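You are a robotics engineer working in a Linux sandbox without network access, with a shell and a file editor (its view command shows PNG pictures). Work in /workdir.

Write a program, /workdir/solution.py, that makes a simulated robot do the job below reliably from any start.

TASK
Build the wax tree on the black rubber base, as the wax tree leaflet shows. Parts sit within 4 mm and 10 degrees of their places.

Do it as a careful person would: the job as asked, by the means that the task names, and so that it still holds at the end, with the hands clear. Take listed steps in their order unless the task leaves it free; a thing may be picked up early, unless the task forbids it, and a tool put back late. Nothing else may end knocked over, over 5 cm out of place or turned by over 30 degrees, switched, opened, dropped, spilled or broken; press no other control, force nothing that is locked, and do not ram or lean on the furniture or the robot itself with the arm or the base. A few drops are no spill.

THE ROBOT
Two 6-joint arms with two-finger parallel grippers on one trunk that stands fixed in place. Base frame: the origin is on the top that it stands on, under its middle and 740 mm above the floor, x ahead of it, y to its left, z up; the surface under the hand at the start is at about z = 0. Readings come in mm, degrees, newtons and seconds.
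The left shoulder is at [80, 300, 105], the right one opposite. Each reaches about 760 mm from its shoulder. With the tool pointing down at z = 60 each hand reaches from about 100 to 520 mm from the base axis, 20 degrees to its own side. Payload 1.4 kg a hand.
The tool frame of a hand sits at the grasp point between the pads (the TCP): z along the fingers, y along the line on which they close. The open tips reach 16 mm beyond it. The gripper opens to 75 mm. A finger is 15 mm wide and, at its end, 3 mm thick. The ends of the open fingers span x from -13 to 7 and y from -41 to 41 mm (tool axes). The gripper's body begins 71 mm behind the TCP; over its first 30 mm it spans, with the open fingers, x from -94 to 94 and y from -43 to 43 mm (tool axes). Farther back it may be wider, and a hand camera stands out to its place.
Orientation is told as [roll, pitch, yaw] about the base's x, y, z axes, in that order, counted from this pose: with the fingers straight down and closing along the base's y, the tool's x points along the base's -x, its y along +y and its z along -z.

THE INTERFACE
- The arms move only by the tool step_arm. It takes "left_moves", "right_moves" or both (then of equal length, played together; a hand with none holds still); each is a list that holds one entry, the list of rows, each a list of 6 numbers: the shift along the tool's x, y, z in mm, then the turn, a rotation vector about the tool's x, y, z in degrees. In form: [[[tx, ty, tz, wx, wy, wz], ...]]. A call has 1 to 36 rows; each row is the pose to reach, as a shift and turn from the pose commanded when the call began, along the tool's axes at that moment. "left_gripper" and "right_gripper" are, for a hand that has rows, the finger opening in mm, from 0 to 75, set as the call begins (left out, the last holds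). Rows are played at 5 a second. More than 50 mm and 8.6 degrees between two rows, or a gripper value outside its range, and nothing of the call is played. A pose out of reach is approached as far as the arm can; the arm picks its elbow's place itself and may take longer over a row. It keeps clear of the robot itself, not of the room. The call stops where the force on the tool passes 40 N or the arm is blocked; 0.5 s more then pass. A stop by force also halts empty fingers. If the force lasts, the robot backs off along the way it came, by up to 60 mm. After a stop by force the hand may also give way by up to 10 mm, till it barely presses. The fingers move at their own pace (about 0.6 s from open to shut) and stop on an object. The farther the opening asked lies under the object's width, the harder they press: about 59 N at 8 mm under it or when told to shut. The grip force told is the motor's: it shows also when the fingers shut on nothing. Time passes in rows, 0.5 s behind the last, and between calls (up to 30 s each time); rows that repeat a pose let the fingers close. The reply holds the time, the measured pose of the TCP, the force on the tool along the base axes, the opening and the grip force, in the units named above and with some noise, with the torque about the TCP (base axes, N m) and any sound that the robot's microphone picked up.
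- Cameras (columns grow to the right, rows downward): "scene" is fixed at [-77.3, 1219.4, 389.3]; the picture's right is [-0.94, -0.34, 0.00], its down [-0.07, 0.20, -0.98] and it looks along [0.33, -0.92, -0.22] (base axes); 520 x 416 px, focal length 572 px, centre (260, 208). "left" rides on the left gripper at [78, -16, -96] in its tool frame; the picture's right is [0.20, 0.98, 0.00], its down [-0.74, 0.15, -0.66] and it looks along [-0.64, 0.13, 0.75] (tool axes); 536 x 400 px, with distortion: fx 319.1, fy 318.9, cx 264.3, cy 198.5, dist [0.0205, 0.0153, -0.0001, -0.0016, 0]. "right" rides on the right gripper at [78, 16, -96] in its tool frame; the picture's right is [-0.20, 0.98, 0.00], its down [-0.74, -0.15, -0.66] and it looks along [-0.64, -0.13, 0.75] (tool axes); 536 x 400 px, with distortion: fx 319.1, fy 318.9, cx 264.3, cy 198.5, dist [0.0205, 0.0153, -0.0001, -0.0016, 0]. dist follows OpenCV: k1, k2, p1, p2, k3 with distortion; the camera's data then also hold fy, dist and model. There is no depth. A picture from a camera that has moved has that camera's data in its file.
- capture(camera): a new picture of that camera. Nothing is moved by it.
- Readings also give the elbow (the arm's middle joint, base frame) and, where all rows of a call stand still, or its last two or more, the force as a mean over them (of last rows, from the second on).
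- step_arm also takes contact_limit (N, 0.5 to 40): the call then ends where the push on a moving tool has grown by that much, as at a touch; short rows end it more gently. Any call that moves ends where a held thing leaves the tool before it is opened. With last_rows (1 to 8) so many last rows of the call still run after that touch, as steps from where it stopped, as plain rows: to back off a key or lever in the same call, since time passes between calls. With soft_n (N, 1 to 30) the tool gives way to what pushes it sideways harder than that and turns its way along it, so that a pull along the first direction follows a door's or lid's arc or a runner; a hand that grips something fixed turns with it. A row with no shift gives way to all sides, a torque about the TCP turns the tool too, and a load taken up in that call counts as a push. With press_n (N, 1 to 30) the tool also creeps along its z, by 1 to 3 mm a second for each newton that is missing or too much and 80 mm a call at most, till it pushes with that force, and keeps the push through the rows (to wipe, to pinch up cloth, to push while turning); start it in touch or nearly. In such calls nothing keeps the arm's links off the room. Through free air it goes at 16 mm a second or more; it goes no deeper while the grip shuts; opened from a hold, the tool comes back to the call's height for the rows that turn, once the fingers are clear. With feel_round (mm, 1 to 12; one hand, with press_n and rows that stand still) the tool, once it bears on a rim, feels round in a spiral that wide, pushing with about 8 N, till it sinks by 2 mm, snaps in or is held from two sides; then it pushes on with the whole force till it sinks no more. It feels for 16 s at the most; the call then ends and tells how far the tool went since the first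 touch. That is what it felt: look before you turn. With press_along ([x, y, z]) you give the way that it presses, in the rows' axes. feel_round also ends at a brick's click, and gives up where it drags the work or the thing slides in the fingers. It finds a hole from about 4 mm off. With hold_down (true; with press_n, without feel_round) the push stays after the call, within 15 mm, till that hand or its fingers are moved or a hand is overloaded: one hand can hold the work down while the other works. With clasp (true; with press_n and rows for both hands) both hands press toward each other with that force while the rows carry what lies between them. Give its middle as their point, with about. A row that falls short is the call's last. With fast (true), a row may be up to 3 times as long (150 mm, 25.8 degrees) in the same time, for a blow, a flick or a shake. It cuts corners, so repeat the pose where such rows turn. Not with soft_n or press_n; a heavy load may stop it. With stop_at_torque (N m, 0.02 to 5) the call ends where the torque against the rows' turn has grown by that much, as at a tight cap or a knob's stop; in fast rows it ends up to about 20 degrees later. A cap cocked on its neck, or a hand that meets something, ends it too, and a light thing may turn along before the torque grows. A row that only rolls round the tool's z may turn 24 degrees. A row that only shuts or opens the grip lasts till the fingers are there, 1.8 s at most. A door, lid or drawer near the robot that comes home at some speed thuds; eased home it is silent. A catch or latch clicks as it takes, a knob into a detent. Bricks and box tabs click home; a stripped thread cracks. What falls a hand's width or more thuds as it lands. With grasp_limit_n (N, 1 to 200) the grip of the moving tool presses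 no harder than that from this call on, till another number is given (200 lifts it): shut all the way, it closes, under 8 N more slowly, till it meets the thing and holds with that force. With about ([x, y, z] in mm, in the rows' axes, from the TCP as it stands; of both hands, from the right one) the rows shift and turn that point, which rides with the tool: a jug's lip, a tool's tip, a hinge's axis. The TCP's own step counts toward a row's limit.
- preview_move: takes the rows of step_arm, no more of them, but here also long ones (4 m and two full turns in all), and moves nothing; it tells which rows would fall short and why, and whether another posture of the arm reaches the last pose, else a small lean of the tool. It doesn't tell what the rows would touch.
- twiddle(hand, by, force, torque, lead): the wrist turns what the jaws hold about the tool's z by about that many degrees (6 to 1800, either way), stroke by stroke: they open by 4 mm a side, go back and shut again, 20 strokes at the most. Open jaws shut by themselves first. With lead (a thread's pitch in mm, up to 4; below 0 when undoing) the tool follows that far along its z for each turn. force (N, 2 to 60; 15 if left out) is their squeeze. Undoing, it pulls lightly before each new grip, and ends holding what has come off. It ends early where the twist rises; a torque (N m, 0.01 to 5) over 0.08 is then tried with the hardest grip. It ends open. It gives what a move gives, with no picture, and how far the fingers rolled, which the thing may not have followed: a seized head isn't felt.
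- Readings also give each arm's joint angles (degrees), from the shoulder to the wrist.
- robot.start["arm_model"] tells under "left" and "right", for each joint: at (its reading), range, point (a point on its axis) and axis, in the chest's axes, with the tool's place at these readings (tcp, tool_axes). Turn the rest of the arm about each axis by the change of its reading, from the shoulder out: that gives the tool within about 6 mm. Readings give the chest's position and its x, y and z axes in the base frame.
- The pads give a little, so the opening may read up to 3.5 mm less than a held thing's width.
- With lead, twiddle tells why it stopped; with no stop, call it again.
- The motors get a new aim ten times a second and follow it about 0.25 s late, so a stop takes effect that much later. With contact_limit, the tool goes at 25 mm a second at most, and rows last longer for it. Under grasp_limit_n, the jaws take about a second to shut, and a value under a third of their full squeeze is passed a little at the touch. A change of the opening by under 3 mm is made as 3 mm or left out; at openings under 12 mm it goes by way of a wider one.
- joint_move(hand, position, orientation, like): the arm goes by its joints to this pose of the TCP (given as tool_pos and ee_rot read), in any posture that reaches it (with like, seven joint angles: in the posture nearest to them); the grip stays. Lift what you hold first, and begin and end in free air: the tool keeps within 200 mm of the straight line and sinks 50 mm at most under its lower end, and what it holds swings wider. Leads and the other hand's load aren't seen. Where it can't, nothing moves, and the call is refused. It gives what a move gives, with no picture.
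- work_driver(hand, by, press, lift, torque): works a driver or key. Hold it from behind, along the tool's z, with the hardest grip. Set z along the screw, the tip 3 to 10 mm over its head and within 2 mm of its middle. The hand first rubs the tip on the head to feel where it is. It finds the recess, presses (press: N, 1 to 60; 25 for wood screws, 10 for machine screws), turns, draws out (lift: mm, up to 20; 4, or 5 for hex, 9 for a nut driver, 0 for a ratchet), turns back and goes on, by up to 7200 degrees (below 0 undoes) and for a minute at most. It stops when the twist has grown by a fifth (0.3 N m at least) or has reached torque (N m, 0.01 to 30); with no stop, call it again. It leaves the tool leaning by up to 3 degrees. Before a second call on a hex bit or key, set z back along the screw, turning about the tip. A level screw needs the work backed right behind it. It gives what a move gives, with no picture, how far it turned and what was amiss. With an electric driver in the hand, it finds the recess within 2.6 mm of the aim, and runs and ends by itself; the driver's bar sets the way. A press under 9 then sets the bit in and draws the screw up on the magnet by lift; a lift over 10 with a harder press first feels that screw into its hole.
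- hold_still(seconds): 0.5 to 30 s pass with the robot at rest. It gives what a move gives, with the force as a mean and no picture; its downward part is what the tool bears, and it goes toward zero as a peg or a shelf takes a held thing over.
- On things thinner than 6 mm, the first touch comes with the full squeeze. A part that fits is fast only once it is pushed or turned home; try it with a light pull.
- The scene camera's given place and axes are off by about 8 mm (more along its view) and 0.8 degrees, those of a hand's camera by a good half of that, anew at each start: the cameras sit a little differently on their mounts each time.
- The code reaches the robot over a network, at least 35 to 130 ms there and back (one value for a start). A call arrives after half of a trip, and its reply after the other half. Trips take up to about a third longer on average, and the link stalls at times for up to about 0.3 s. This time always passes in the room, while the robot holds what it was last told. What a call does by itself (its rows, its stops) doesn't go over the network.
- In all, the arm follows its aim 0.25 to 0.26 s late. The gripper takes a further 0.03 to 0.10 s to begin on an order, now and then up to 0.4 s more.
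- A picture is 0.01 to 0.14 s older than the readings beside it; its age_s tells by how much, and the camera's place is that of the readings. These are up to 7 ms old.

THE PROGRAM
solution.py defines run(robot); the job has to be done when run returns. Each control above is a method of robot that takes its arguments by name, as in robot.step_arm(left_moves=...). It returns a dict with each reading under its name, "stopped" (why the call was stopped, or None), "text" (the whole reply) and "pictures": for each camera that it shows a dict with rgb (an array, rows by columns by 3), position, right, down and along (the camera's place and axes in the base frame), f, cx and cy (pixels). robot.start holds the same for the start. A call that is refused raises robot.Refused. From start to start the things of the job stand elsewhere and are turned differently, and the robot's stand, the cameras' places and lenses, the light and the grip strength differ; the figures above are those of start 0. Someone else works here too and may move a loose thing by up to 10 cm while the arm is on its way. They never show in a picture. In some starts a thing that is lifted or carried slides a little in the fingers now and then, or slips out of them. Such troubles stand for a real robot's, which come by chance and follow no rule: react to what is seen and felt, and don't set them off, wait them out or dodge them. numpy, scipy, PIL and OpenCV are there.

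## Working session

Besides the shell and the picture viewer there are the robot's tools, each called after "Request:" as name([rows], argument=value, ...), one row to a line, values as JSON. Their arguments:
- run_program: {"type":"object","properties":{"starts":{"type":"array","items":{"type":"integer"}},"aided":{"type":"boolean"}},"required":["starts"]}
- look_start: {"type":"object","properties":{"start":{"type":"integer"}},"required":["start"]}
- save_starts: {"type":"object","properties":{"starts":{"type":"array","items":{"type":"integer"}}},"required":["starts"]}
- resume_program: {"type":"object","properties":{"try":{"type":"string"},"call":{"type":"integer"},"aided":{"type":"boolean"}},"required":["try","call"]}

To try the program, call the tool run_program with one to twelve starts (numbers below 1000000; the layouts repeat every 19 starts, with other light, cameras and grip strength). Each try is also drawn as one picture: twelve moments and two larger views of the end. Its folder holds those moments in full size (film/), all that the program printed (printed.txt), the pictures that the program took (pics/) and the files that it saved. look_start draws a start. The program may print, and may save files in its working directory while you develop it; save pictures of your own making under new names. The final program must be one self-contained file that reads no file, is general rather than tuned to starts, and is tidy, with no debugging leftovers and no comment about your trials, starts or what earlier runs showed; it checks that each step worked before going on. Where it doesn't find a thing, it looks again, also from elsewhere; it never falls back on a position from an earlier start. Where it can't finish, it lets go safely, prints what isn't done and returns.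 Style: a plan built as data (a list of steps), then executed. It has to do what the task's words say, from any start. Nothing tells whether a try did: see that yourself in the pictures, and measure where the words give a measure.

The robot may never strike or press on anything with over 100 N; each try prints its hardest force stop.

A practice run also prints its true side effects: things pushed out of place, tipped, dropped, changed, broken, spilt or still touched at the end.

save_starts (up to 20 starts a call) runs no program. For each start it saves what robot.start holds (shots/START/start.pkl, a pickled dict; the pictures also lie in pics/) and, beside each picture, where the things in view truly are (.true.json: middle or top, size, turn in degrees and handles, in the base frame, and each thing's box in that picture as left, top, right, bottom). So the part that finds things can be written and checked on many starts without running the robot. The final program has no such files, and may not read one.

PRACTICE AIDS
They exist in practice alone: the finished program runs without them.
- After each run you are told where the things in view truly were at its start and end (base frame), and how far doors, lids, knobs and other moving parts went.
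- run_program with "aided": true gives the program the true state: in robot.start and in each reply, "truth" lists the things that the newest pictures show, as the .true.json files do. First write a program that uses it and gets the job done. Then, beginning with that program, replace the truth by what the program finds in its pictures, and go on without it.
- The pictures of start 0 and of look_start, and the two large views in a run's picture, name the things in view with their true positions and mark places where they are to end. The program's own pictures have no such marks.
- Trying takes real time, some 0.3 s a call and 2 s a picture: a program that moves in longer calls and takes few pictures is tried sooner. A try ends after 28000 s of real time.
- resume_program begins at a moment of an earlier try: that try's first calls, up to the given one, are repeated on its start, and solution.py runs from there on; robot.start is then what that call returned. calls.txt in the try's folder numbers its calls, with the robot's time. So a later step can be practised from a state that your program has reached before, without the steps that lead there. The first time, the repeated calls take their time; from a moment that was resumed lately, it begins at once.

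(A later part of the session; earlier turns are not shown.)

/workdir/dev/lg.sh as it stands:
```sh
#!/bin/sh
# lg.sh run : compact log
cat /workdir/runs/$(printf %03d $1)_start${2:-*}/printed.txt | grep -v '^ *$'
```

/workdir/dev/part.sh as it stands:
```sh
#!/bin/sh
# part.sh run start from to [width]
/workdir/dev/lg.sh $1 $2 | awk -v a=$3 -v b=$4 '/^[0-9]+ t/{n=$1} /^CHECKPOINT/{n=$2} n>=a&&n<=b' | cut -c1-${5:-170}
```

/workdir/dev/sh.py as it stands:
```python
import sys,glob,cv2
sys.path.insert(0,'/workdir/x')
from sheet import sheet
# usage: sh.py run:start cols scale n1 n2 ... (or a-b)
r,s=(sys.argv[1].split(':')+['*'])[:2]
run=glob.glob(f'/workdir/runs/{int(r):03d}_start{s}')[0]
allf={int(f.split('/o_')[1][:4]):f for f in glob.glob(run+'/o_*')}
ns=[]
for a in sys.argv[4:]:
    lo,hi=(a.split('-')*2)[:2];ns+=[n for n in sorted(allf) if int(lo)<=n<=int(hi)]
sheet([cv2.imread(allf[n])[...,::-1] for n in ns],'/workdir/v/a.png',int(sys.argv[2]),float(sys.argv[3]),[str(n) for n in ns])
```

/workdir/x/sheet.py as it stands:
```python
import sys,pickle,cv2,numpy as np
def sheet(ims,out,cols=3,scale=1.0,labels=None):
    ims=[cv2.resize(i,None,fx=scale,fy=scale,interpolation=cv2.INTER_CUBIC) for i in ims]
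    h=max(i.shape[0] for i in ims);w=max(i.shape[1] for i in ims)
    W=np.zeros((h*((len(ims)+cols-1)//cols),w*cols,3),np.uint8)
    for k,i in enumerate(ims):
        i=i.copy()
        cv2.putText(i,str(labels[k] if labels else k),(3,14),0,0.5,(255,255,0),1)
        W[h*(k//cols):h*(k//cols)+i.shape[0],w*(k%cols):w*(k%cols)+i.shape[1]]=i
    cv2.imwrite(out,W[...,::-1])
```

```bash
cd /workdir; sh dev/part.sh 38 51 431 520 200 | head -120; ls runs/038_start51 | head -30; ls runs/038_start51/film | head
```

```text
431 t461.6 look r st1.00/28/1 ba0.83/35/8 wh0.89/60/2 le1.00/70/0 ri*0.90/34/31 ri0.97/39/3 ri0.96/27/2 ri0.92/40/8 ri0.68/29/5 dr1.00/18/0 dr1.00/19/1
      in seat [-0.17 -0.47 12.42 -0.68 -0.58 -0.6 ] sd [0.95 0.18 0.37] on [346.5   83.62  37.83   0.14   0.31 111.45]
      error [ 2.07 -0.44 -0.17  0.06  0.15  0.4 ]
      nudge [ 0.   -0.    0.    0.    0.21 -0.61] got [-0.04 -0.03  0.   -0.01 -0.   -0.7 ]
433 t463.5 look l wh0.91/195/2 ri0.99/143/2 ri*1.00/47/1 ri1.00/74/2 ri1.00/62/1 ri0.97/59/1 st0.97/71/2 le1.00/82/1 dr0.97/33/1
      in seat [-0.33 -1.22 12.5  -1.19 -0.52 -0.06] sd [0.52 0.11 0.19] on [346.59  83.58  37.84   0.15   0.32 111.47]
434 t463.5 look r st1.00/28/1 ba0.83/35/6 wh0.85/61/2 le1.00/70/0 ri*0.69/45/27 ri0.97/39/2 ri0.96/27/2 ri0.88/41/6 ri0.71/29/4 dr1.00/18/0 dr1.00/19/1
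      in seat [-0.35 -1.22 12.5  -1.18 -0.51 -0.07] sd [0.94 0.18 0.37] on [346.61  83.6   37.84   0.14   0.32 111.48]
      error [ 2.6   2.63 -0.22  0.43  0.1   0.04]
      nudge [0.   0.   0.   0.   0.27 0.  ] got [-0.01  0.02  0.01  0.01  0.31 -0.02]
436 t464.9 look l wh0.91/200/1 ri1.00/142/2 ri*0.98/46/0 ri1.00/76/1 ri0.97/63/1 ri0.98/56/0 st0.96/70/2 le1.00/83/1 dr0.97/33/1
      in seat [ 0.29 -0.54 12.8  -1.05 -0.68  0.05] sd [0.52 0.11 0.19] on [346.68  83.58  37.85   0.14   0.32 111.49]
437 t464.9 look r st1.00/28/1 ba0.83/35/7 wh0.83/60/2 le1.00/70/0 riMISS ri0.97/38/2 ri0.96/27/2 ri0.85/41/7 ri0.69/30/2 dr1.00/18/1 dr0.95/19/1
      in seat [ 0.28 -0.55 12.8  -1.04 -0.67  0.04] sd [0.52 0.11 0.19] on [346.7   83.62  37.85   0.12   0.32 111.5 ]
      nudge [0.  1.3 0.  0.  0.  0. ] got [-0.    1.28 -0.01 -0.02 -0.02  0.02]
      SINK 8.0 [-0.    1.28 -0.01 -0.02 -0.02  0.02] F [-0.7  0.7  1.4]
439 t467.1 look l 0.84/177/26 wh0.84/177/4 ba0.94/54/3 ri0.95/145/2 ri0.96/75/20 ri0.94/34/1 1.00/55/237 ri1.00/55/13 st0.99/86/1 le1.00/83/1 dr1.00/15/0 dr0.94/33/1 ri*1.00/43/1
      in seat [ 0.05  0.7   6.71 -4.33  0.77  0.01] sd [0.72 0.17 0.19] on [346.14  83.98  38.63   2.73  -4.16 111.68]
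440 t467.1 look r st1.00/28/1 wh0.80/56/4 le1.00/70/0 riMISS ri0.97/39/3 ri0.97/34/6 ri0.82/46/8 dr1.00/18/1 dr1.00/19/1
      in seat [-0.25  0.6   6.84 -4.38  0.86 -0.03] sd [0.71 0.16 0.18] on [346.55  84.16  38.53   2.69  -4.28 111.73]
      nudge [ 0.   -1.28  0.    0.    0.   -0.  ] got [ 0.06 -1.4  -0.01  0.01  0.01  0.01]
442 t469.1 look l wh0.88/191/22 ri0.99/144/3 ri0.83/76/20 ri0.90/50/23 ri0.96/68/7 st0.97/67/13 le1.00/83/3 dr0.97/33/3 ri*1.00/47/3
      in seat [ 1.23 -1.25 13.08 -0.51 -1.23 -0.15] sd [0.58 0.16 0.18] on [346.47  84.5   38.23  -0.08   0.78 111.91]
443 t469.1 look r st1.00/28/1 wh0.87/55/10 le1.00/70/0 ri*0.97/32/44 ri1.00/43/3 ri0.96/27/2 ri0.86/44/22 ri0.70/32/7 dr1.00/18/1 dr1.00/19/1
      in seat [ 0.97 -1.36 13.19 -0.53 -1.17 -0.17] sd [0.97 0.2  0.37] on [346.84  84.39  38.02  -0.14   0.7  111.95]
444 t469.1 look l wh0.93/199/8 ri1.00/145/3 ri*1.00/47/1 0.89/86/47 ri0.89/86/5 ri0.98/52/9 ri0.97/68/6 st0.97/69/1 le1.00/83/1 dr0.97/33/2
      in seat [ 1.54 -1.2  13.02 -0.42 -1.51 -0.09] sd [0.56 0.12 0.19] on [346.62  84.27  38.01  -0.14   0.78 111.91]
445 t469.1 look r st1.00/29/1 ba0.80/35/4 wh0.88/56/3 le1.00/70/0 ri*0.97/33/48 ri1.00/42/4 ri0.93/28/3 ri0.79/43/13 ri0.64/27/1 dr0.94/18/1 dr0.95/19/1
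      in seat [ 1.51 -1.22 13.04 -0.42 -1.48 -0.1 ] sd [0.97 0.18 0.38] on [346.6   84.24  37.98  -0.17   0.75 111.93]
      error [-4.56  1.74 -0.57 -0.25  0.77  0.05]
      nudge [ 0.    0.    0.    0.28 -0.2   0.  ] got [-0.02  0.01  0.05  0.32 -0.19 -0.01]
447 t470.9 look l wh0.95/187/3 ri0.98/136/2 ri*1.00/48/1 ri0.97/79/4 ri1.00/56/8 ri1.00/64/5 st0.93/73/1 le1.00/82/2 dr1.00/14/2 dr0.97/33/1
      in seat [-0.16 -0.39 12.29 -0.23 -0.99 -0.16] sd [0.55 0.12 0.2 ] on [346.61  84.24  37.96  -0.15   0.75 111.92]
448 t470.9 look r st1.00/29/1 wh0.88/58/3 le1.00/70/0 riMISS ri0.97/40/3 ri0.93/27/1 ri0.86/43/8 dr0.94/18/0 dr0.95/19/0
      in seat [-0.18 -0.4  12.29 -0.22 -0.98 -0.16] sd [0.55 0.12 0.2 ] on [346.61  84.23  37.95  -0.17   0.75 111.93]
      error [ 2.07 -0.66 -0.1  -0.31  0.44  0.1 ]
      nudge [ 0.    0.    0.    0.    0.2  -0.66] got [-0.02  0.01 -0.   -0.    0.17 -0.8 ]
450 t472.9 look l wh0.94/196/2 ba0.98/46/11 ri0.99/140/1 ri0.99/75/3 ri0.96/57/7 ri0.98/64/5 st0.99/68/1 le1.00/82/1 dr0.93/15/2 dr0.97/34/1 ri*0.98/46/1
      in seat [ 0.33 -0.74 12.56 -0.66 -1.12  0.56] sd [0.45 0.1  0.16] on [346.59  84.17  37.93  -0.17   0.73 111.92]
451 t472.9 look r st1.00/28/1 wh0.88/58/2 le1.00/70/0 riMISS ri1.00/38/3 ri0.96/27/2 ri0.88/43/6 ri0.65/27/3 dr1.00/17/0 dr0.95/19/1
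      in seat [ 0.32 -0.75 12.57 -0.66 -1.1   0.56] sd [0.45 0.1  0.16] on [346.6   84.2   37.92  -0.2    0.71 111.92]
      nudge [0.   1.26 0.   0.   0.   0.  ] got [-0.08  0.96 -0.04  0.08  0.02 -0.01]
      SINK 7.8 [-0.08  0.96 -0.04  0.08  0.02 -0.01] F [ 0.2  0.6 -1.2]
453 t474.9 look l wh0.89/198/1 ba0.96/52/1 ri0.99/138/3 ri0.97/73/4 ri1.00/56/6 ri1.00/47/5 st0.94/80/0 le1.00/83/1 dr0.90/20/1 dr0.97/33/1 ri*1.00/43/1
      in seat [ 0.03  0.19  6.77  0.2  -0.73  0.76] sd [0.65 0.15 0.17] on [346.42  84.07  37.86  -0.07   0.68 111.91]
454 t474.9 look r st1.00/28/1 wh0.91/59/2 le1.00/70/0 riMISS ri1.00/43/4 ri0.97/29/1 ri0.81/43/5 dr1.00/17/1 dr0.95/19/1
      in seat [-0.09  0.15  6.8   0.19 -0.69  0.74] sd [0.64 0.15 0.16] on [346.56  84.15  37.88  -0.09   0.65 111.92]
      nudge [0.   0.33 0.   0.   0.   0.  ] got [ 0.02  0.15  0.01 -0.01 -0.   -0.  ]
      SINK 2.0 [ 0.02  0.15  0.01 -0.01 -0.   -0.  ] F [-0.5  1.1  0.1]
456 t476.2 look l wh0.88/194/5 ba0.94/54/2 ri0.95/140/1 ri1.00/71/3 ri0.98/61/4 ri0.95/40/3 st0.94/85/0 le1.00/83/1 dr1.00/20/0 dr0.97/34/1 ri*1.00/43/1
      in seat [ 0.16  0.71  6.53 -1.34 -0.53  1.08] sd [0.75 0.16 0.17] on [346.42  83.96  38.05   0.97  -1.04 111.7 ]
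457 t476.2 look r st1.00/28/1 wh0.89/57/2 le1.00/70/0 riMISS ri1.00/38/3 ri0.97/31/1 ri0.87/46/7 dr1.00/17/1 dr1.00/19/1
      in seat [ 0.02  0.66  6.58 -1.37 -0.47  1.03] sd [0.74 0.16 0.17] on [346.58  84.02  38.03   0.94  -1.11 111.75]
      nudge [ 0.   -1.11  0.   -0.   -0.    0.  ] got [ 0.03 -1.4   0.03 -0.08 -0.01  0.01]
459 t478.2 look l wh0.94/189/2 ba1.00/46/1 ri0.98/139/3 ri0.99/74/3 ri1.00/56/6 ri0.99/67/2 st0.99/67/1 le1.00/82/1 dr1.00/14/1 dr0.97/34/1 ri*1.00/48/1
      in seat [ 0.99 -0.79 14.1  -0.82 -1.96  0.96] sd [0.53 0.14 0.18] on [346.47  84.18  37.9   -0.05   0.65 111.86]
460 t478.2 look r st1.00/28/1 wh0.86/58/2 le1.00/70/0 ri*0.97/31/52 ri0.98/44/3 ri0.96/27/0 ri0.84/45/5 dr1.00/17/0 dr0.95/19/1
      in seat [ 0.91 -0.82 14.13 -0.83 -1.91  0.94] sd [0.94 0.18 0.37] on [346.59  84.22  37.88  -0.08   0.6  111.88]
461 t478.2 look l wh0.90/198/2 ri0.98/138/3 ri*1.00/46/0 ri1.00/74/1 ri1.00/56/3 ri1.00/64/2 st0.96/68/1 le1.00/82/1 dr1.00/15/1 dr0.97/34/0
      in seat [ 1.14 -0.77 14.05 -0.85 -1.86  1.05] sd [0.56 0.12 0.2 ] on [346.56  84.18  37.89  -0.07   0.63 111.84]
462 t478.2 look r st1.00/28/1 0.80/35/45 ba0.80/35/7 wh0.86/57/33 le1.00/70/0 riMISS ri0.93/42/18 ri0.93/27/24 ri0.83/47/5 dr1.00/17/0 dr0.95/19/1
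      in seat [ 1.04 -0.67 14.08 -0.86 -1.92  0.71] sd [0.59 0.58 0.2 ] on [346.47  84.02  37.86  -0.01   0.68 112.15]
      error [-2.28 -0.8  -1.24 -0.04  1.04 -0.51]
      nudge [ 0.    0.27 -0.   -0.   -0.25  0.45] got [ 0.02  0.16 -0.01  0.01 -0.29  0.41]
464 t479.9 look l wh0.95/189/1 ba0.98/46/3 ri1.00/139/3 ri0.99/74/2 ri1.00/59/4 ri1.00/61/2 st0.94/72/1 le1.00/82/1 dr1.00/15/2 dr0.97/34/1 ri*0.98/51/0
      in seat [ 0.38 -0.94 12.9  -0.61 -1.6   0.66] sd [0.46 0.11 0.16] on [346.48  84.07  37.87  -0.03   0.66 111.84]
465 t479.9 look r st1.00/28/1 wh0.85/59/3 le1.00/70/0 riMISS ri1.00/44/5 ri0.93/28/1 ri0.83/43/4 dr1.00/17/0 dr0.95/19/1
      in seat [ 0.32 -0.97 12.92 -0.61 -1.57  0.65] sd [0.46 0.1  0.16] on [346.56  84.13  37.87  -0.05   0.64 111.87]
      error [ 0.16  1.21 -0.51 -0.09  0.85 -0.45]
      nudge [0.   0.   0.   0.   0.   0.29] got [ 0.08 -0.01 -0.02 -0.02 -0.01  0.39]
467 t481.3 look l wh0.95/193/2 ri0.99/135/2 ri0.99/75/3 ri1.00/58/4 ri0.98/61/1 st0.96/72/2 le1.00/82/1 dr1.00/14/1 dr0.94/34/1 ri*0.98/51/0
      in seat [ 0.38 -0.56 12.92 -0.35 -1.61  0.47] sd [0.4  0.09 0.14] on [346.54  84.13  37.87  -0.03   0.63 111.81]
468 t481.3 look r st1.00/28/1 wh0.86/59/1 le1.00/70/0 riMISS ri0.98/44/4 ri0.96/28/1 ri0.81/43/4 dr1.00/17/0 dr1.00/19/1
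      in seat [ 0.36 -0.57 12.93 -0.35 -1.59  0.46] sd [0.4  0.09 0.14] on [346.57  84.15  37.87  -0.05   0.62 111.82]
      nudge [0.   1.32 0.   0.   0.   0.  ] got [-0.07  1.32  0.01 -0.   -0.02 -0.02]
      SINK 8.1 [-0.07  1.32  0.01 -0.   -0.02 -0.02] F [ 0.1  0.6 -0.5]
470 t483.3 look l wh0.90/183/1 ba0.93/55/1 ri0.95/132/2 ri1.00/74/3 bu1.00/20/1 ri0.98/58/5 ri0.98/41/3 st0.95/86/0 le1.00/82/1 dr1.00/20/1 dr0.97/34/1 ri*1.00/44/0
      in seat [-0.64  0.59  5.13  0.57 -1.07 -0.51] sd [0.6  0.15 0.16] on [346.45  84.07  37.85   0.1    0.43 112.8 ]
471 t483.3 look r st1.00/28/1 wh0.91/59/2 le1.00/70/0 riMISS ri1.00/54/3 ri0.96/25/1 ri0.75/51/4 dr1.00/17/0 dr1.00/19/1
      in seat [-0.74  0.55  5.17  0.55 -1.01 -0.51] sd [0.59 0.14 0.16] on [346.6   84.13  37.83   0.06   0.37 112.81]
      grip (np.float64(10.899999999999999),) 10.6 0.0
      grip (np.float64(19.6),) 19.8 0.1
474 t485.8 look l wh0.94/165/0 ba0.91/55/1 ri0.94/139/12 ri0.99/76/4 ri0.96/57/2 ri1.00/39/3 st0.96/85/1 le1.00/82/1 dr0.95/20/1 dr0.94/34/1 riMISS
      in seat [-0.75  0.54  0.01  0.53 -1.02 -0.51] sd [0.67 0.35 2.01] on [346.49  84.02  37.87   0.19   0.83 112.65]
475 t485.8 look r st1.00/28/1 wh0.90/59/2 le1.00/70/0 ri1.00/56/3 ri0.80/50/5 dr1.00/17/0 dr1.00/19/0 riMISS
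      in seat [-0.75  0.54  0.05  0.54 -1.01 -0.52] sd [0.66 0.35 2.01] on [346.56  84.05  37.9    0.14   0.73 112.66]
      glide left [-53.   5. 102.  47.  37. -49.] err [ 0.1   0.07 -0.08 -0.23  0.02  0.02] [338.  51. 132.] F [-0.7  0.8 -0.5]
477 t488.7 look l wh0.95/118/1 ri0.97/78/11 ri0.89/64/21 ri0.81/68/3 ri0.95/82/7 st1.00/18/3 le1.00/81/1 dr1.00/29/0 dr0.96/28/1 riMISS LOST ['ring(348.6,53.8,41.9 y4 l0.3 e16 m3)']
478 t488.7 look r st0.96/28/1 wh0.93/80/10 le1.00/70/0 ri0.98/60/2 riMISS ri0.78/47/4 ri0.77/40/3 dr1.00/17/0 dr0.95/19/1
Trying again: the ring is not where it should be.
479 t488.7 look l wh0.95/126/4 ri0.91/65/7 ri0.78/73/3 ri0.98/99/5 st1.00/17/2 le1.00/81/1 dr0.97/29/1 dr1.00/28/1 ri1.00/81/15
480 t488.7 look r st0.96/28/1 ba0.82/34/20 wh0.94/77/6 le1.00/70/0 ri0.97/63/2 0.89/28/54 ri0.89/28/4 ri0.81/48/4 ri0.76/39/4 dr1.00/17/0 dr0.95/19/0
      glide left [-41.  10.  81.  83.   7. -48.] err [-0.09  0.07 -0.15 -0.07  0.14  0.21] [281.  86. 179.] F [ 0.3  0.9 -0.2]
482 t492.8 look l wh0.97/114/5 ba0.98/99/0 ri0.93/70/6 ri0.95/44/4 ri0.98/45/3 ri0.95/58/2 dr1.00/21/5 st1.00/51/3 dr1.00/21/3 dr0.95/22/3 dr0.85/20/2 dr0.90/20/1
      glide left [-50.   8.  94.  71.   7. -48.] err [-0.19 -0.26  0.35  0.32  0.14  0.23] [243.  58. 128.] F [-0.3  0.  -0.8]
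484 t495.0 look l wh0.92/114/3 ba0.97/93/0 ri0.99/88/2 ri0.93/45/4 ri0.98/52/2 dr0.96/24/1 ri0.98/54/3 dr0.89/27/3 cr0.94/34/2 le1.00/50/2 dr0.94/18/1
      glide right [ 13. -28. 110.  84.  -0.   0.] err [-0.24 -0.1  -0.11  0.1   0.24 -0.12] [ 198. -273.  190.] F [0.3 0.3 0.8]
      glide right [  0. -28. 110.  84.   0.   0.] err [ 0.47 -0.05 -0.23  0.26 -0.13  0.08] [ 202. -304.  190.] F [-0.1  0.3  0.5]
      glide left [-50.   9.  83.  65.  11. -25.] err [ 0.03 -0.26  0.28 -0.63  0.21 -0.23] [300.  26. 176.] F [ 0.4 -0.7  0.9]
488 t504.0 look l wh0.97/103/5 ba0.93/40/1 ri0.93/76/1 ri0.96/46/6 ri0.98/57/1 ri0.93/58/4 st0.98/56/2 le1.00/68/2 cr1.00/21/1 dr0.88/16/1
      glide left [-61.  10.  81.  83.   7. -48.] err [-0.01 -0.05  0.61 -0.7  -0.16  0.1 ] [194.  23. 175.] F [-1.2  0.8 -0.4]
490 t506.9 look l wh0.87/47/2 ba0.99/70/1 ri0.99/71/2 cr1.00/33/2 cr0.97/37/1 dr0.95/20/3 st0.93/44/0 ri0.92/48/2 cr1.00/20/1 dr1.00/22/2 dr0.89/19/3 dr0.90/20/3
      glide left [-34.  14.  77.  74.  20. -52.] err [ 0.03 -0.23  0.16 -0.42 -0.04  0.02] [374. 112. 177.] F [ 0.4 -0.2 -0.1]
492 t510.3 look l le1.00/79/2 dr1.00/18/3 dr1.00/23/2 dr1.00/24/1
      glide left [-36.  22.  78.  57.  11. -25.] err [ 0.15 -0.14  0.52 -0.08  0.12 -0.18] [406.  60. 124.] F [1.  0.6 0.4]
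494 t513.2 look l ri1.00/31/2 ri0.95/118/11 le1.00/81/2 dr0.88/25/1
      glide left [-42.   8.  86.  63.   6. -20.] err [ 0.1  -0.2  -0.06  0.34 -0.01  0.26] [326.  60. 173.] F [ 0.3 -0.4  0.3]
      glide left [-48.   8.  94.  69.   4. -24.] err [-0.04  0.44 -0.32  0.07  0.14 -0.09] [258.  66. 127.] F [ 0.5 -0.4 -0.2]
497 t517.7 look l wh0.94/104/4 ba1.00/99/0 ri1.00/94/1 ri0.89/19/2 ri0.88/43/5 dr0.96/28/1 st1.00/53/2 dr0.96/27/1 cr1.00/40/6 le1.00/54/2 cr1.00/35/2 dr0.96/24/2 dr0.92/25/1
      glide left [-67.  -5. 109.  80.  -2. -19.] err [-0.    0.01 -0.3   0.12  0.06  0.17] [111. 117. 130.] F [-0.7  0.4 -0.8]
499 t520.8 look l wh0.93/140/1 ba1.00/26/1 dr1.00/27/1 dr1.00/23/0 dr0.95/19/2 dr1.00/17/2 dr1.00/17/1
      glide right [ 13. -28. 110.  84.   0.   0.] err [-0.13 -0.07 -0.21  0.29  0.1  -0.1 ] [ 198. -272.  190.] F [ 0.5 -0.5 -0.2]
      glide right [ 26.  -4.  95.  82.   7. -48.] err [-0.2   0.18  0.06 -0.1   0.16 -0.06] [ 286. -207.  178.] F [ 0.7 -0.4 -0.7]
502 t527.1 look r wh0.88/59/2 cr0.97/40/0 cr1.00/36/0 cr1.00/28/1 cr1.00/32/1 cr0.97/31/0 st0.97/40/3 ri0.96/26/0 ri1.00/26/3 0.95/56/26 NEW ['crescent(435.6,-267.0,5.0 y-1 l0.3 e1 m0)']
      glide right [ 13. -28. 110.  84.   0.  -0.] err [-0.26 -0.18 -0.05  0.22  0.3  -0.22] [ 197. -272.  190.] F [-0.5  0.   0.3]
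      glide right [  0. -28. 110.  84.   0.   0.] err [ 0.2  -0.17 -0.31 -0.32 -0.19  0.2 ] [ 204. -305.  191.] F [ 1.1 -0.3  0.6]
      glide left [-47.   9.  81.  80.   4. -24.] err [ 0.23 -0.16  0.15 -0.26 -0.15  0.19] [260.  68. 178.] F [ 0.2 -1.2  1.1]
506 t536.0 look l wh0.95/95/3 ba1.00/97/1 ri0.89/62/2 ri0.98/45/2 ri1.00/33/1 ri0.98/50/1 dr1.00/22/0 st1.00/46/3 le1.00/61/2 dr0.96/23/1 cr1.00/15/4 cr1.00/31/3 cr1.00/29/1 dr1.00/23/0 dr0.95/21/1
      glide left [-50.   9.  81.  80.  -4.  24.] err [ 0.   -0.17  0.17 -0.32 -0.14 -0.1 ] [258.  68. 178.] F [-0.8  0.2 -0.6]
508 t539.9 look l wh0.93/103/2 ba1.00/63/1 ri0.94/54/3 ri1.00/48/2 ri0.94/36/5 ri0.98/58/3 le1.00/63/1 st0.97/36/1 cr1.00/31/4 cr1.00/31/1 cr0.96/26/1 cr0.97/29/1
calls.txt
ck_1042.pkl
ck_146.pkl
ck_222.pkl
ck_272.pkl
ck_314.pkl
ck_359.pkl
ck_395.pkl
ck_536.pkl
ck_593.pkl
ck_650.pkl
ck_671.pkl
ck_725.pkl
ck_778.pkl
ck_825.pkl
ck_876.pkl
ck_917.pkl
ck_96.pkl
ck_961.pkl
ck_988.pkl
film
film.png
looks.pkl
moves.pkl
o_0093_l_.jpg
o_0094_r_.jpg
o_0096_l_.jpg
o_0098_l_.jpg
o_0100_l_.jpg
o_0102_l_.jpg
00_128s.png
01_167s.png
02_209s.png
03_245s.png
04_305s.png
05_379s.png
06_471s.png
07_587s.png
08_729s.png
09_860s.png
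```

```bash
cd /workdir; cat src/i_skills.py
```

```text
# ---------------------------------------------------------------- picking and putting

Transfer = namedtuple('Transfer', 'cost arm thing grasp width seat', defaults=[None] * 5)
NO_TRANSFER = Transfer(np.inf)
Offset = namedtuple('Offset', 'beside height tilt twist')


def cheapest(transfers):
    return min(transfers, key=lambda transfer: transfer.cost, default=NO_TRANSFER)


class Seat(namedtuple('Seat', 'parent pose play datum tenant', defaults=[180, None, None])):
    """Where a part belongs: a pose on another thing or on the table, and the twist that it may have there.
    With a datum, the pose counts as if the parent were in line with that thing. A tenant has to be moved out first."""

    @property
    def fineness(self):
        """The twist to aim for."""
        return 0.3 + self.play / 6

    def place(self):
        below = self.parent.place() if self.parent else np.eye(4)
        twist = Seat(None, below).offset(self.datum).twist if self.datum else 0
        return below @ turn(twist * Z) @ self.pose

    def turns(self, thing):
        """The seats in which a thing looks as it does in this one; if it sits there already, the nearest alone."""
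        seats = [self._replace(pose=self.pose @ turn(yaw * Z)) for yaw in range(0, 360, thing.kind.period or 20)]
        if self.parent and thing.parent is self.parent:
            return [min(seats, key=lambda seat: norm(seat.pose - thing.pose))]
        return seats

    def offset(self, thing):
        pose = inv(self.place()) @ thing.place()
        return Offset(norm(pose[:2, 3]), pose[2, 3], lean(pose), wrap(heading(pose[:3, 0]), thing.kind.period or 1))

    def distance(self, thing):
        return norm(np.multiply(self.offset(thing), [1, 1, 0.1, 0.1]))

    def has_home(self, thing):
        """Whether a thing is all the way in, however it is twisted."""
        beside, height, tilt, _ = self.offset(thing)
        return max(beside, abs(height)) < 2.5 and tilt < 12

    def holds(self, thing):
        """Whether a thing sits within the 4 mm and 10 degrees that are asked for."""
        beside, height, tilt, twist = self.offset(thing)
        return np.hypot(beside, height) < 4 and max(tilt, abs(twist)) < 10


class Fitter(Pilot):
    """Takes parts and sets them into their seats."""

    AWKWARD = 90  # a transfer that costs more may be better made by way of the table
    WIDE, NARROW = 24, 12  # how much wider than a part the fingers open
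    SQUEEZE, TOUCH = 30, 4  # N
    CREEP = [0.2, 0.05, 0.2, 0.4, 1, 0.4]  # how a part may shift between the pads as it is pulled or pushed

    def hold_costs(self, arm, poses, opening, balls):
        """How awkward it is to work in each pose; infinite where it can't be done."""
        joints = arm.solve(poses)
        costs, left = np.full(poses.shape[:-2], np.inf), leeway(joints)
        can = left > 4
        if can.any():
            clear, corners = self.clearance(arm, joints[can], opening, balls, False), self.corners(arm, joints[can], opening, False)
            berths = np.minimum(5 - hand_wire(opening)[:, 2] / 3, 12)  # the tips are guided more finely than the rest
            scrape = (self.ground.height(corners, berths) - corners[..., 2]).max(1)
            body, elbow = carry(poses[can], HAND.points)[..., 2].min(1), joints[can][:, 2]
            wants = np.maximum([9 - clear, 4.5 - clear, scrape, scrape - 5, 40 - body, 25 - self.room(corners), 80 - elbow], 0)
            cost = (30 / left[can] + [1 / 3, 10, 1 / 3, 4, 1 / 60, 1 / 15, 1 / 150] @ wants ** 2
                    + 3 * (norm(poses[can][:, :3, 3] - arm.stand[:3, 3], axis=1) / 400) ** 4)
            costs[can] = np.where((clear > 1) & (body > 2), cost, np.inf)
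        return costs

    def gape(self, thing, width):
        return width + (self.NARROW if thing.parent or fallen(thing.pose) else self.WIDE)

    @staticmethod
    def grips(kind, place):
        """For each way to grip a part at a place: the width, the tool's poses, and how awkward each of them is.
        With the camera tilted far up, the part hides its own lower end."""
        for grip in kind.grips:
            headings = grip.headings or heading(place[2]) + np.arange(0, 360, 180 if fallen(place) else 10)
            yaws, tilts = grid(headings, range(-120, 121) if fallen(place) else range(-60, 76, 5)).T
            costs = grip.cost + np.minimum(((tilts - 22) / 14) ** 2, 25) + 2 * np.clip(-15 - tilts, 0, 25)
            yield grip.width, place @ grasp_pose(grip.height, yaws, tilts), costs

    @staticmethod
    def grabs(kind, place):
        """Like `grips`, for taking a fallen part from above at any angle, which is good enough to shift it."""
        points, choices = carry(place, kind.shape.wire(2)), grid((0, 180), range(-30, 31, 15))
        for slant, aside in grid(range(-75, 91, 15), (-5, 0, 5)):
            frame = shift(carry(place, kind.grips[0].height * Z)) @ turn((heading(place[:3, 2]) + slant) * Z) @ shift(aside * X)
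            along, across, _ = carry(inv(frame), points).T
            low, high = np.percentile(across[np.abs(along) < 6], [0, 100])
            poses = frame @ shift((low + high) / 2 * Y) @ grasp_pose(0, *choices.T)
            yield high - low, poses, abs(slant) / 8 + 2 * abs(aside) + (choices[:, 1] / 20) ** 2

    def transfers(self, thing, place, seats, grips=None):
        """For each seat the easiest way to get a thing into it from a place with one grasp; the tips keep off the ground."""
        best, balls, heights = [NO_TRANSFER] * len(seats), self.obstacles([thing]), carry(place, thing.kind.shape.points)[:, 2]
        for arm, (width, poses, costs) in itertools.product(self.arms, grips or self.grips(thing.kind, place)):
            gape = self.gape(thing, width)
            tips = carry(poses, grid((-7, 7), (-gape / 2, gape / 2), [15.3]))[..., 2].min(1)
            rise = np.maximum(heights.min() + min(0.13 * np.ptp(heights), 3) - tips, 0)
            grasps = inv(place) @ (poses + np.multiply.outer(rise, shift(Z) - np.eye(4)))
            costs = np.where(np.abs(poses[:, 2, 1]) < 0.2, costs + rise + self.hold_costs(arm, place @ grasps, gape, balls), np.inf)
            for tried in thing.tries if np.allclose(place, thing.place()) else ():
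                alike = np.einsum('nij,ij->nj', grasps[:, :3, 1:3], tried[:3, 1:3]) ** 8
                costs += alike[:, 0] * (8 * alike[:, 1] + 30 * fallen(place))
            can = np.isfinite(costs)
            if can.any():
                best = [cheapest([rival, self.delivery(arm, thing, grasps[can], costs[can], width, seat)])
                        for rival, seat in zip(best, seats)]
        return best

    def delivery(self, arm, thing, grasps, costs, width, seat):
        """The best of some grasps for working at a seat."""
        turns, balls = seat.turns(thing), self.obstacles([thing, seat.tenant] + self.borne(thing))
        poses = np.array([turned.place() for turned in turns])[:, None] @ grasps
        costs = costs + self.hold_costs(arm, poses, width + self.NARROW, balls) + 40 * bool(seat.tenant)
        way, grasp = np.unravel_index(costs.argmin(), costs.shape)
        return Transfer(costs.min(), arm, thing, grasps[grasp], width, turns[way])

    def rests(self, thing, pose):
        """Seats on free spots of the table that have a thing as in a pose, but at all headings."""
        balls, shape = self.obstacles([thing] + self.borne(thing)), thing.kind.shape
        pose = shift(-np.r_[carry(pose, shape.middle)[:2], carry(pose, shape.points)[:, 2].min()]) @ pose
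        points, seats = Ground.POINTS, []
        space = np.min([self.ground.margins, self.room(points[:, None]) - 40,
                        (cdist(points, balls[:, :3]) - balls[:, 3]).min(1)], axis=0) - shape.radius
        merits = np.minimum(space, 60) - np.abs(points[:, 0] - 320) / 8 - norm(points - thing.middle(), axis=1) / 20
        for _ in range(6):
            if space.max() > 8:
                spot = points[space > 8][merits[space > 8].argmax()]
                seats += [Seat(None, shift(spot) @ turn(yaw * Z) @ pose) for yaw in range(0, 360, 30)]
                space[norm(points - spot, axis=1) < 100] = 0
        return seats

    def relay(self, thing, seats):
        """The transfer to the place on the table from which a thing is best brought to one of its seats."""
        kind, place = thing.kind, thing.place()

        def sequel(pose):
            if kind.foot:  # a pattern ends up on its face
                pose = shift([*pose[:2, 3], 3]) @ turn((heading(pose[:3, 2]) + 90) * Z) @ turn(90 * X)
            return min(cheapest(self.transfers(thing, pose, seats)).cost, 300) + 100 * bool(kind.foot and not fallen(place))

        firsts = self.transfers(thing, place, self.rests(thing, place), fallen(place) and self.grabs(kind, place))
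        return cheapest(first._replace(cost=first.cost + sequel(first.seat.pose)) for first in firsts if first.cost < np.inf)

    def servo(self, arm, look, goal, point, tolerance, patience=30):
        """Nudges an arm till `look()` shows it in the posture `goal()`. The tolerance widens as the tries go by."""
        least = np.inf
        for tries in range(patience):
            look()
            rates = arm.strictness(point, tolerance)
            error = norm(rates @ (goal() - arm.joints))
            least = min(least, error)
            if least > 3 + 40 / (1 + tries) and tries > 3:
                break
            if error < 1.3 + 1.5 * tries / patience or not arm.mend(goal(), rates):
                return
        raise Astray(f'the {arm.side} hand does not come to rest at its goal')

    def confirm(self, arms, *things):
        """Looks with some arms, makes sure that their pictures do not speak against some things, and gives all that they show."""
        judged, seen = [], []
        for arm in arms:
            verdicts = self.look(arm, steady=seen)
            judged += verdicts
            seen += filter(verdicts.get, verdicts)
        for thing in things:
            if thing not in seen and (thing in judged or thing not in self.things):
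                raise Trouble(f'the {thing.name} is not where it should be')
        return seen

    def eye(self, arms, target, *things):
        """Like `confirm`, but the target, or some of the stack that it belongs to, has to be seen."""
        if not any(seen.stack()[-1] is target.stack()[-1] for seen in self.confirm(arms, target, *things)):
            self.judge(target.stack()[-1], False, arms[0].camera.place()[:3, 3])
            raise Trouble(f'the {target.name} is not in sight')

    def shake(self, thing):
        """Allows for what a touch may have done to a thing and to all below it."""
        for each in thing.stack():
            each.loosen(self.jolt(each) * (0.05 if each.parent else 0.005))

    def approach(self, arm, thing, grasp, width):
        """Brings the open fingers down round a thing."""
        def goal(height):
            return raised(arm.solve(thing.place() @ grasp), height)

        thing.tries.append(grasp)
        self.travel(arm, goal(65), self.gape(thing, width))
        for look, height in (self.confirm, 32), (self.eye, 3):
            look([arm], thing)
            arm.glide(goal(height), pace=0.6)

    def seize(self, arm, thing, grasp, width):
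        """Shuts the fingers on the thing between them; on the tree it does so gently. A fallen thing is tried even
        if something keeps the hand from the very spot, and it may swing round between the pads."""
        askew = fallen(thing.place())
        with suppress(Astray if askew else ()):
            self.servo(arm, lambda: self.confirm([arm], thing), lambda: arm.solve(thing.place() @ grasp), PINCH,
                       [0.4, 0.4, 1.5, 0.8, 0.8, 2] if thing.parent else [0.9, 0.9, 1.5, 2, 2, 3], 6 if askew else 30)
        arm.grip(0, grasp_limit_n=self.TOUCH if thing.parent else self.SQUEEZE)
        self.shake(thing)
        if not (2 if askew else width - 4) < arm.opening < width + 4:
            arm.grip(self.gape(thing, width))
            raise Trouble(f'the fingers did not close on the {thing.name}')
        thing.attach(arm.tool)
        arm.held, arm.deliveries = thing, 0
        thing.loosen(self.slide(thing, [1.5, 1.5, 1, 10, 5, 10] if askew else [0.4, 1.2, 0.4, 2, 1.5, 3]))
        self.confirm([arm], thing)

    def stem_is_free(self, arm):
        """Whether the lower end of the held pattern shows."""
        picture, colour = self.capture(arm), arm.held.kind.colour
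        end = picture.paint([Solid(colour, Shape([stem(5)]), arm.held.seen_from(arm.camera)[0])])
        return cv2.mean(picture.likeness[colour], end)[0] > 0.2

    def pick(self, arm, thing, grasp, width):
        """Takes a thing up. A slanted stem would jam in its hole, and one that brings its board along is put back."""
        home, plugged = Seat(thing.parent, thing.pose), thing.kind.foot and not fallen(thing.pose)
        self.approach(arm, thing, grasp, width)
        self.seize(arm, thing, grasp, width)
        if home.parent:
            arm.grip(0, grasp_limit_n=self.SQUEEZE)
        place, pivot = thing.place(), thing.kind.depth / 2 * Z
        if plugged and slanted(place):
            upright = shift(carry(place, pivot)) @ turn(heading(place[:3, 0]) * Z) @ shift(-pivot)
            arm.glide(raised(arm.solve(upright @ inv(thing.pose)), 1), pace=0.4, straight=True)
        below = arm.joints
        arm.lift(55)
        thing.loosen(self.slide(thing, self.CREEP))
        self.confirm([arm], thing)
        if plugged and arm.opening > 2 and not self.stem_is_free(arm):
            arm.glide(below, pace=0.3, straight=True)
            self.release(arm, home)
            raise Trouble(f'the {thing.name} sticks in its hole')

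    def move(self, arm, thing, grasp, width, seat):
        self.pick(arm, thing, grasp, width)
        self.deliver(arm, [seat])

    def straighten(self, arm, thing, grasp, width, seat):
        """Turns a part in its seat till it is in line, unless a close look shows that it is."""
        self.approach(arm, thing, grasp, width)
        self.confirm([arm], thing)
        if abs(seat.offset(thing).twist) > seat.play:
            (self.square if thing.kind.foot else self.turn_back)(arm, thing, grasp, width, seat)
        self.leave([arm], thing)

    def square(self, arm, thing, grasp, width, seat):
        """Lets the pads bring a pattern into line without gripping it."""
        self.servo(arm, lambda: self.look(arm), lambda: arm.solve(seat.place() @ grasp), PINCH, [0.6, 0.6, 1.5, 1.5, 1.5, 1.5])
        for opening in width + 4, width, width + 4, self.gape(thing, width):
            arm.grip(opening, grasp_limit_n=self.TOUCH)
        thing.pose = seat.pose
        thing.loosen(2 * self.jolt(thing))

    def turn_back(self, arm, thing, grasp, width, seat):
        self.seize(arm, thing, grasp, width)
        place = shift(Z / 2) @ seat.place()
        with suppress(Trouble):
            self.servo(arm, lambda: self.look(arm), lambda: arm.solve(place @ inv(thing.pose)), thing.pose[:3, 3],
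                       [0.5, 0.5, 1, 0.6, 0.6, seat.fineness])
        self.release(arm, seat)

    def deliver(self, arm, seats):
        """Brings the held thing to the easiest of some seats. If this grasp is no good for that, it goes on the table."""
        thing = arm.held

        def best(choices):
            return cheapest(self.delivery(arm, thing, inv(thing.pose)[None], 0, arm.opening, seat) for seat in choices)

        arm.deliveries += 1 + len(thing.misses)
        transfer = best(seats if arm.deliveries < 4 else [])
        for pose in [np.eye(4)] * (not thing.kind.foot) + [thing.place(), FINGERS_DOWN @ thing.pose]:
            if transfer.cost > self.AWKWARD and arm.deliveries > 1:
                transfer = cheapest([transfer, best(self.rests(thing, pose))])
        if transfer.cost == np.inf:
            raise Trouble(f'the {thing.name} sits badly in the hand')
        if transfer.seat.parent:
            self.put(arm, transfer.seat)
        else:
            self.lay(arm, transfer.seat)

    def release(self, arm, seat):
        """Lets go in two stages, so that the part sinks into its seat between the pads."""
        thing = arm.held
        for opening in arm.opening + np.array([3.3, self.NARROW]):
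            arm.grip(opening)
        arm.held = None
        thing.attach(seat.parent)
        thing.pose = shift((seat.pose - thing.pose)[2, 3] * Z) @ thing.pose
        thing.loosen(variance([0.3, 0.3, 2, 3, 3, 3] if seat.parent else [1.5, 1.5, 1.5, 3, 3, 3]))

    def leave(self, arms, thing):
        """Takes the first arm's open hand off a part on the tree, and sees how the part sits."""
        self.shake(thing.parent)
        self.confirm(arms)
        arms[0].lift(50)
        self.shake(thing)
        for below in thing.stack()[1:-1]:
            below.come_to_rest()
        self.eye(arms, thing.parent, thing)

    def lose(self, arm, seats):
        """Gives up the thing that has left a hand. If it was over a seat, it is looked for there first."""
        thing, arm.held = arm.held, None
        for seat in sorted(seats, key=lambda seat: seat.distance(thing))[:1]:
            if seat.offset(thing).beside < 5:
                thing.attach(seat.parent)
                thing.pose, thing.misses = seat.pose, [Z]
                return
        self.forget(thing)

    def lay(self, arm, seat):
        """Lays the held thing down on the table."""
        self.travel(arm, raised(arm.solve(seat.pose @ inv(arm.held.pose)), 45))
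        self.look(arm)
        arm.glide(raised(arm.solve(seat.pose @ inv(arm.held.pose)), 2), pace=0.4, straight=True)
        arm.held.tries.clear()
        self.release(arm, seat)
        arm.lift(55)
        self.look(arm)

    def put(self, arm, seat):
        """Lines the held part up over its seat, lowers it well into it, and lets go. The tree is loose and bears no push."""
        thing, depth = arm.held, arm.held.kind.depth

        def tip():
            return thing.pose[:3, 3]

        def entry():
            return arm.solve(seat.place() @ shift((depth - 1) * Z) @ inv(thing.pose))

        def gap():
            """How far over the rim the part is lined up; the longer the arm's lever, the more its nudges stray."""
            return max(arm.rates(tip())[2, 1] ** 2 / 12, 3)

        def hover(extra=0):
            return entry() + SHOULDER * (1 + gap() + extra) / arm.rates(tip())[2, 1]

        def height():
            return seat.offset(thing).height

        def look():
            self.eye(eyes, seat.parent, thing)

        def feel():
            thing.loosen(self.slide(thing, self.CREEP))
            self.shake(seat.parent)
            look()

        def enter():
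            self.servo(arm, look, hover, tip(), [0.25, 0.25, gap() / 2, 1.3, 1.3, seat.fineness])
            above, level = arm.joints, seat.place()
            for _ in range(3):
                arm.sink(tip(), height() - depth + 4.2)
                feel()
                beside = seat.offset(thing).beside
                tipped = lean(inv(level) @ seat.place()) * bool(thing.kind.foot)  # a stem on a cup's rim tips the wheel
                if height() < depth - max(1.5 + 2 * tipped, 2.5) and beside < 2.5:
                    return True
                if beside > (0.9 if height() > depth - 1.2 else 2.5) or tipped > 0.9:
                    break
            arm.nudge((above - arm.joints) * SHOULDER)
            feel()
            return False

        self.travel(arm, raised(entry(), 45))
        self.confirm([arm], thing, seat.parent)
        eyes = [arm] + self.watch(arm, carry(seat.place(), (depth + 5) * Z), entry())
        look()
        arm.glide(hover(gap()), pace=0.6, straight=True)
        if not any(enter() for _ in range(4)):
            raise Trouble(f'the {thing.name} does not find its seat')
        for force in [] if thing.kind.foot else [0, 2, 6]:
            if height() < 3.5:
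                break
            way = arm.rates(tip())[:3, 1]
            if not force and (height() - 2) * norm(way[:2]) < -way[2]:
                arm.sink(tip(), height() - 2)
            else:
                arm.press(raised(arm.joints, 1 - height()), tip(), force)
            feel()
        self.release(arm, seat)
        self.leave(eyes, thing)
```

```bash
cd /workdir; OMP_NUM_THREADS=1 python dev/sh.py 38:51 3 1 391 394 406 408 412 422 470 471 474 475 477 478
```

```text
(no output)
```

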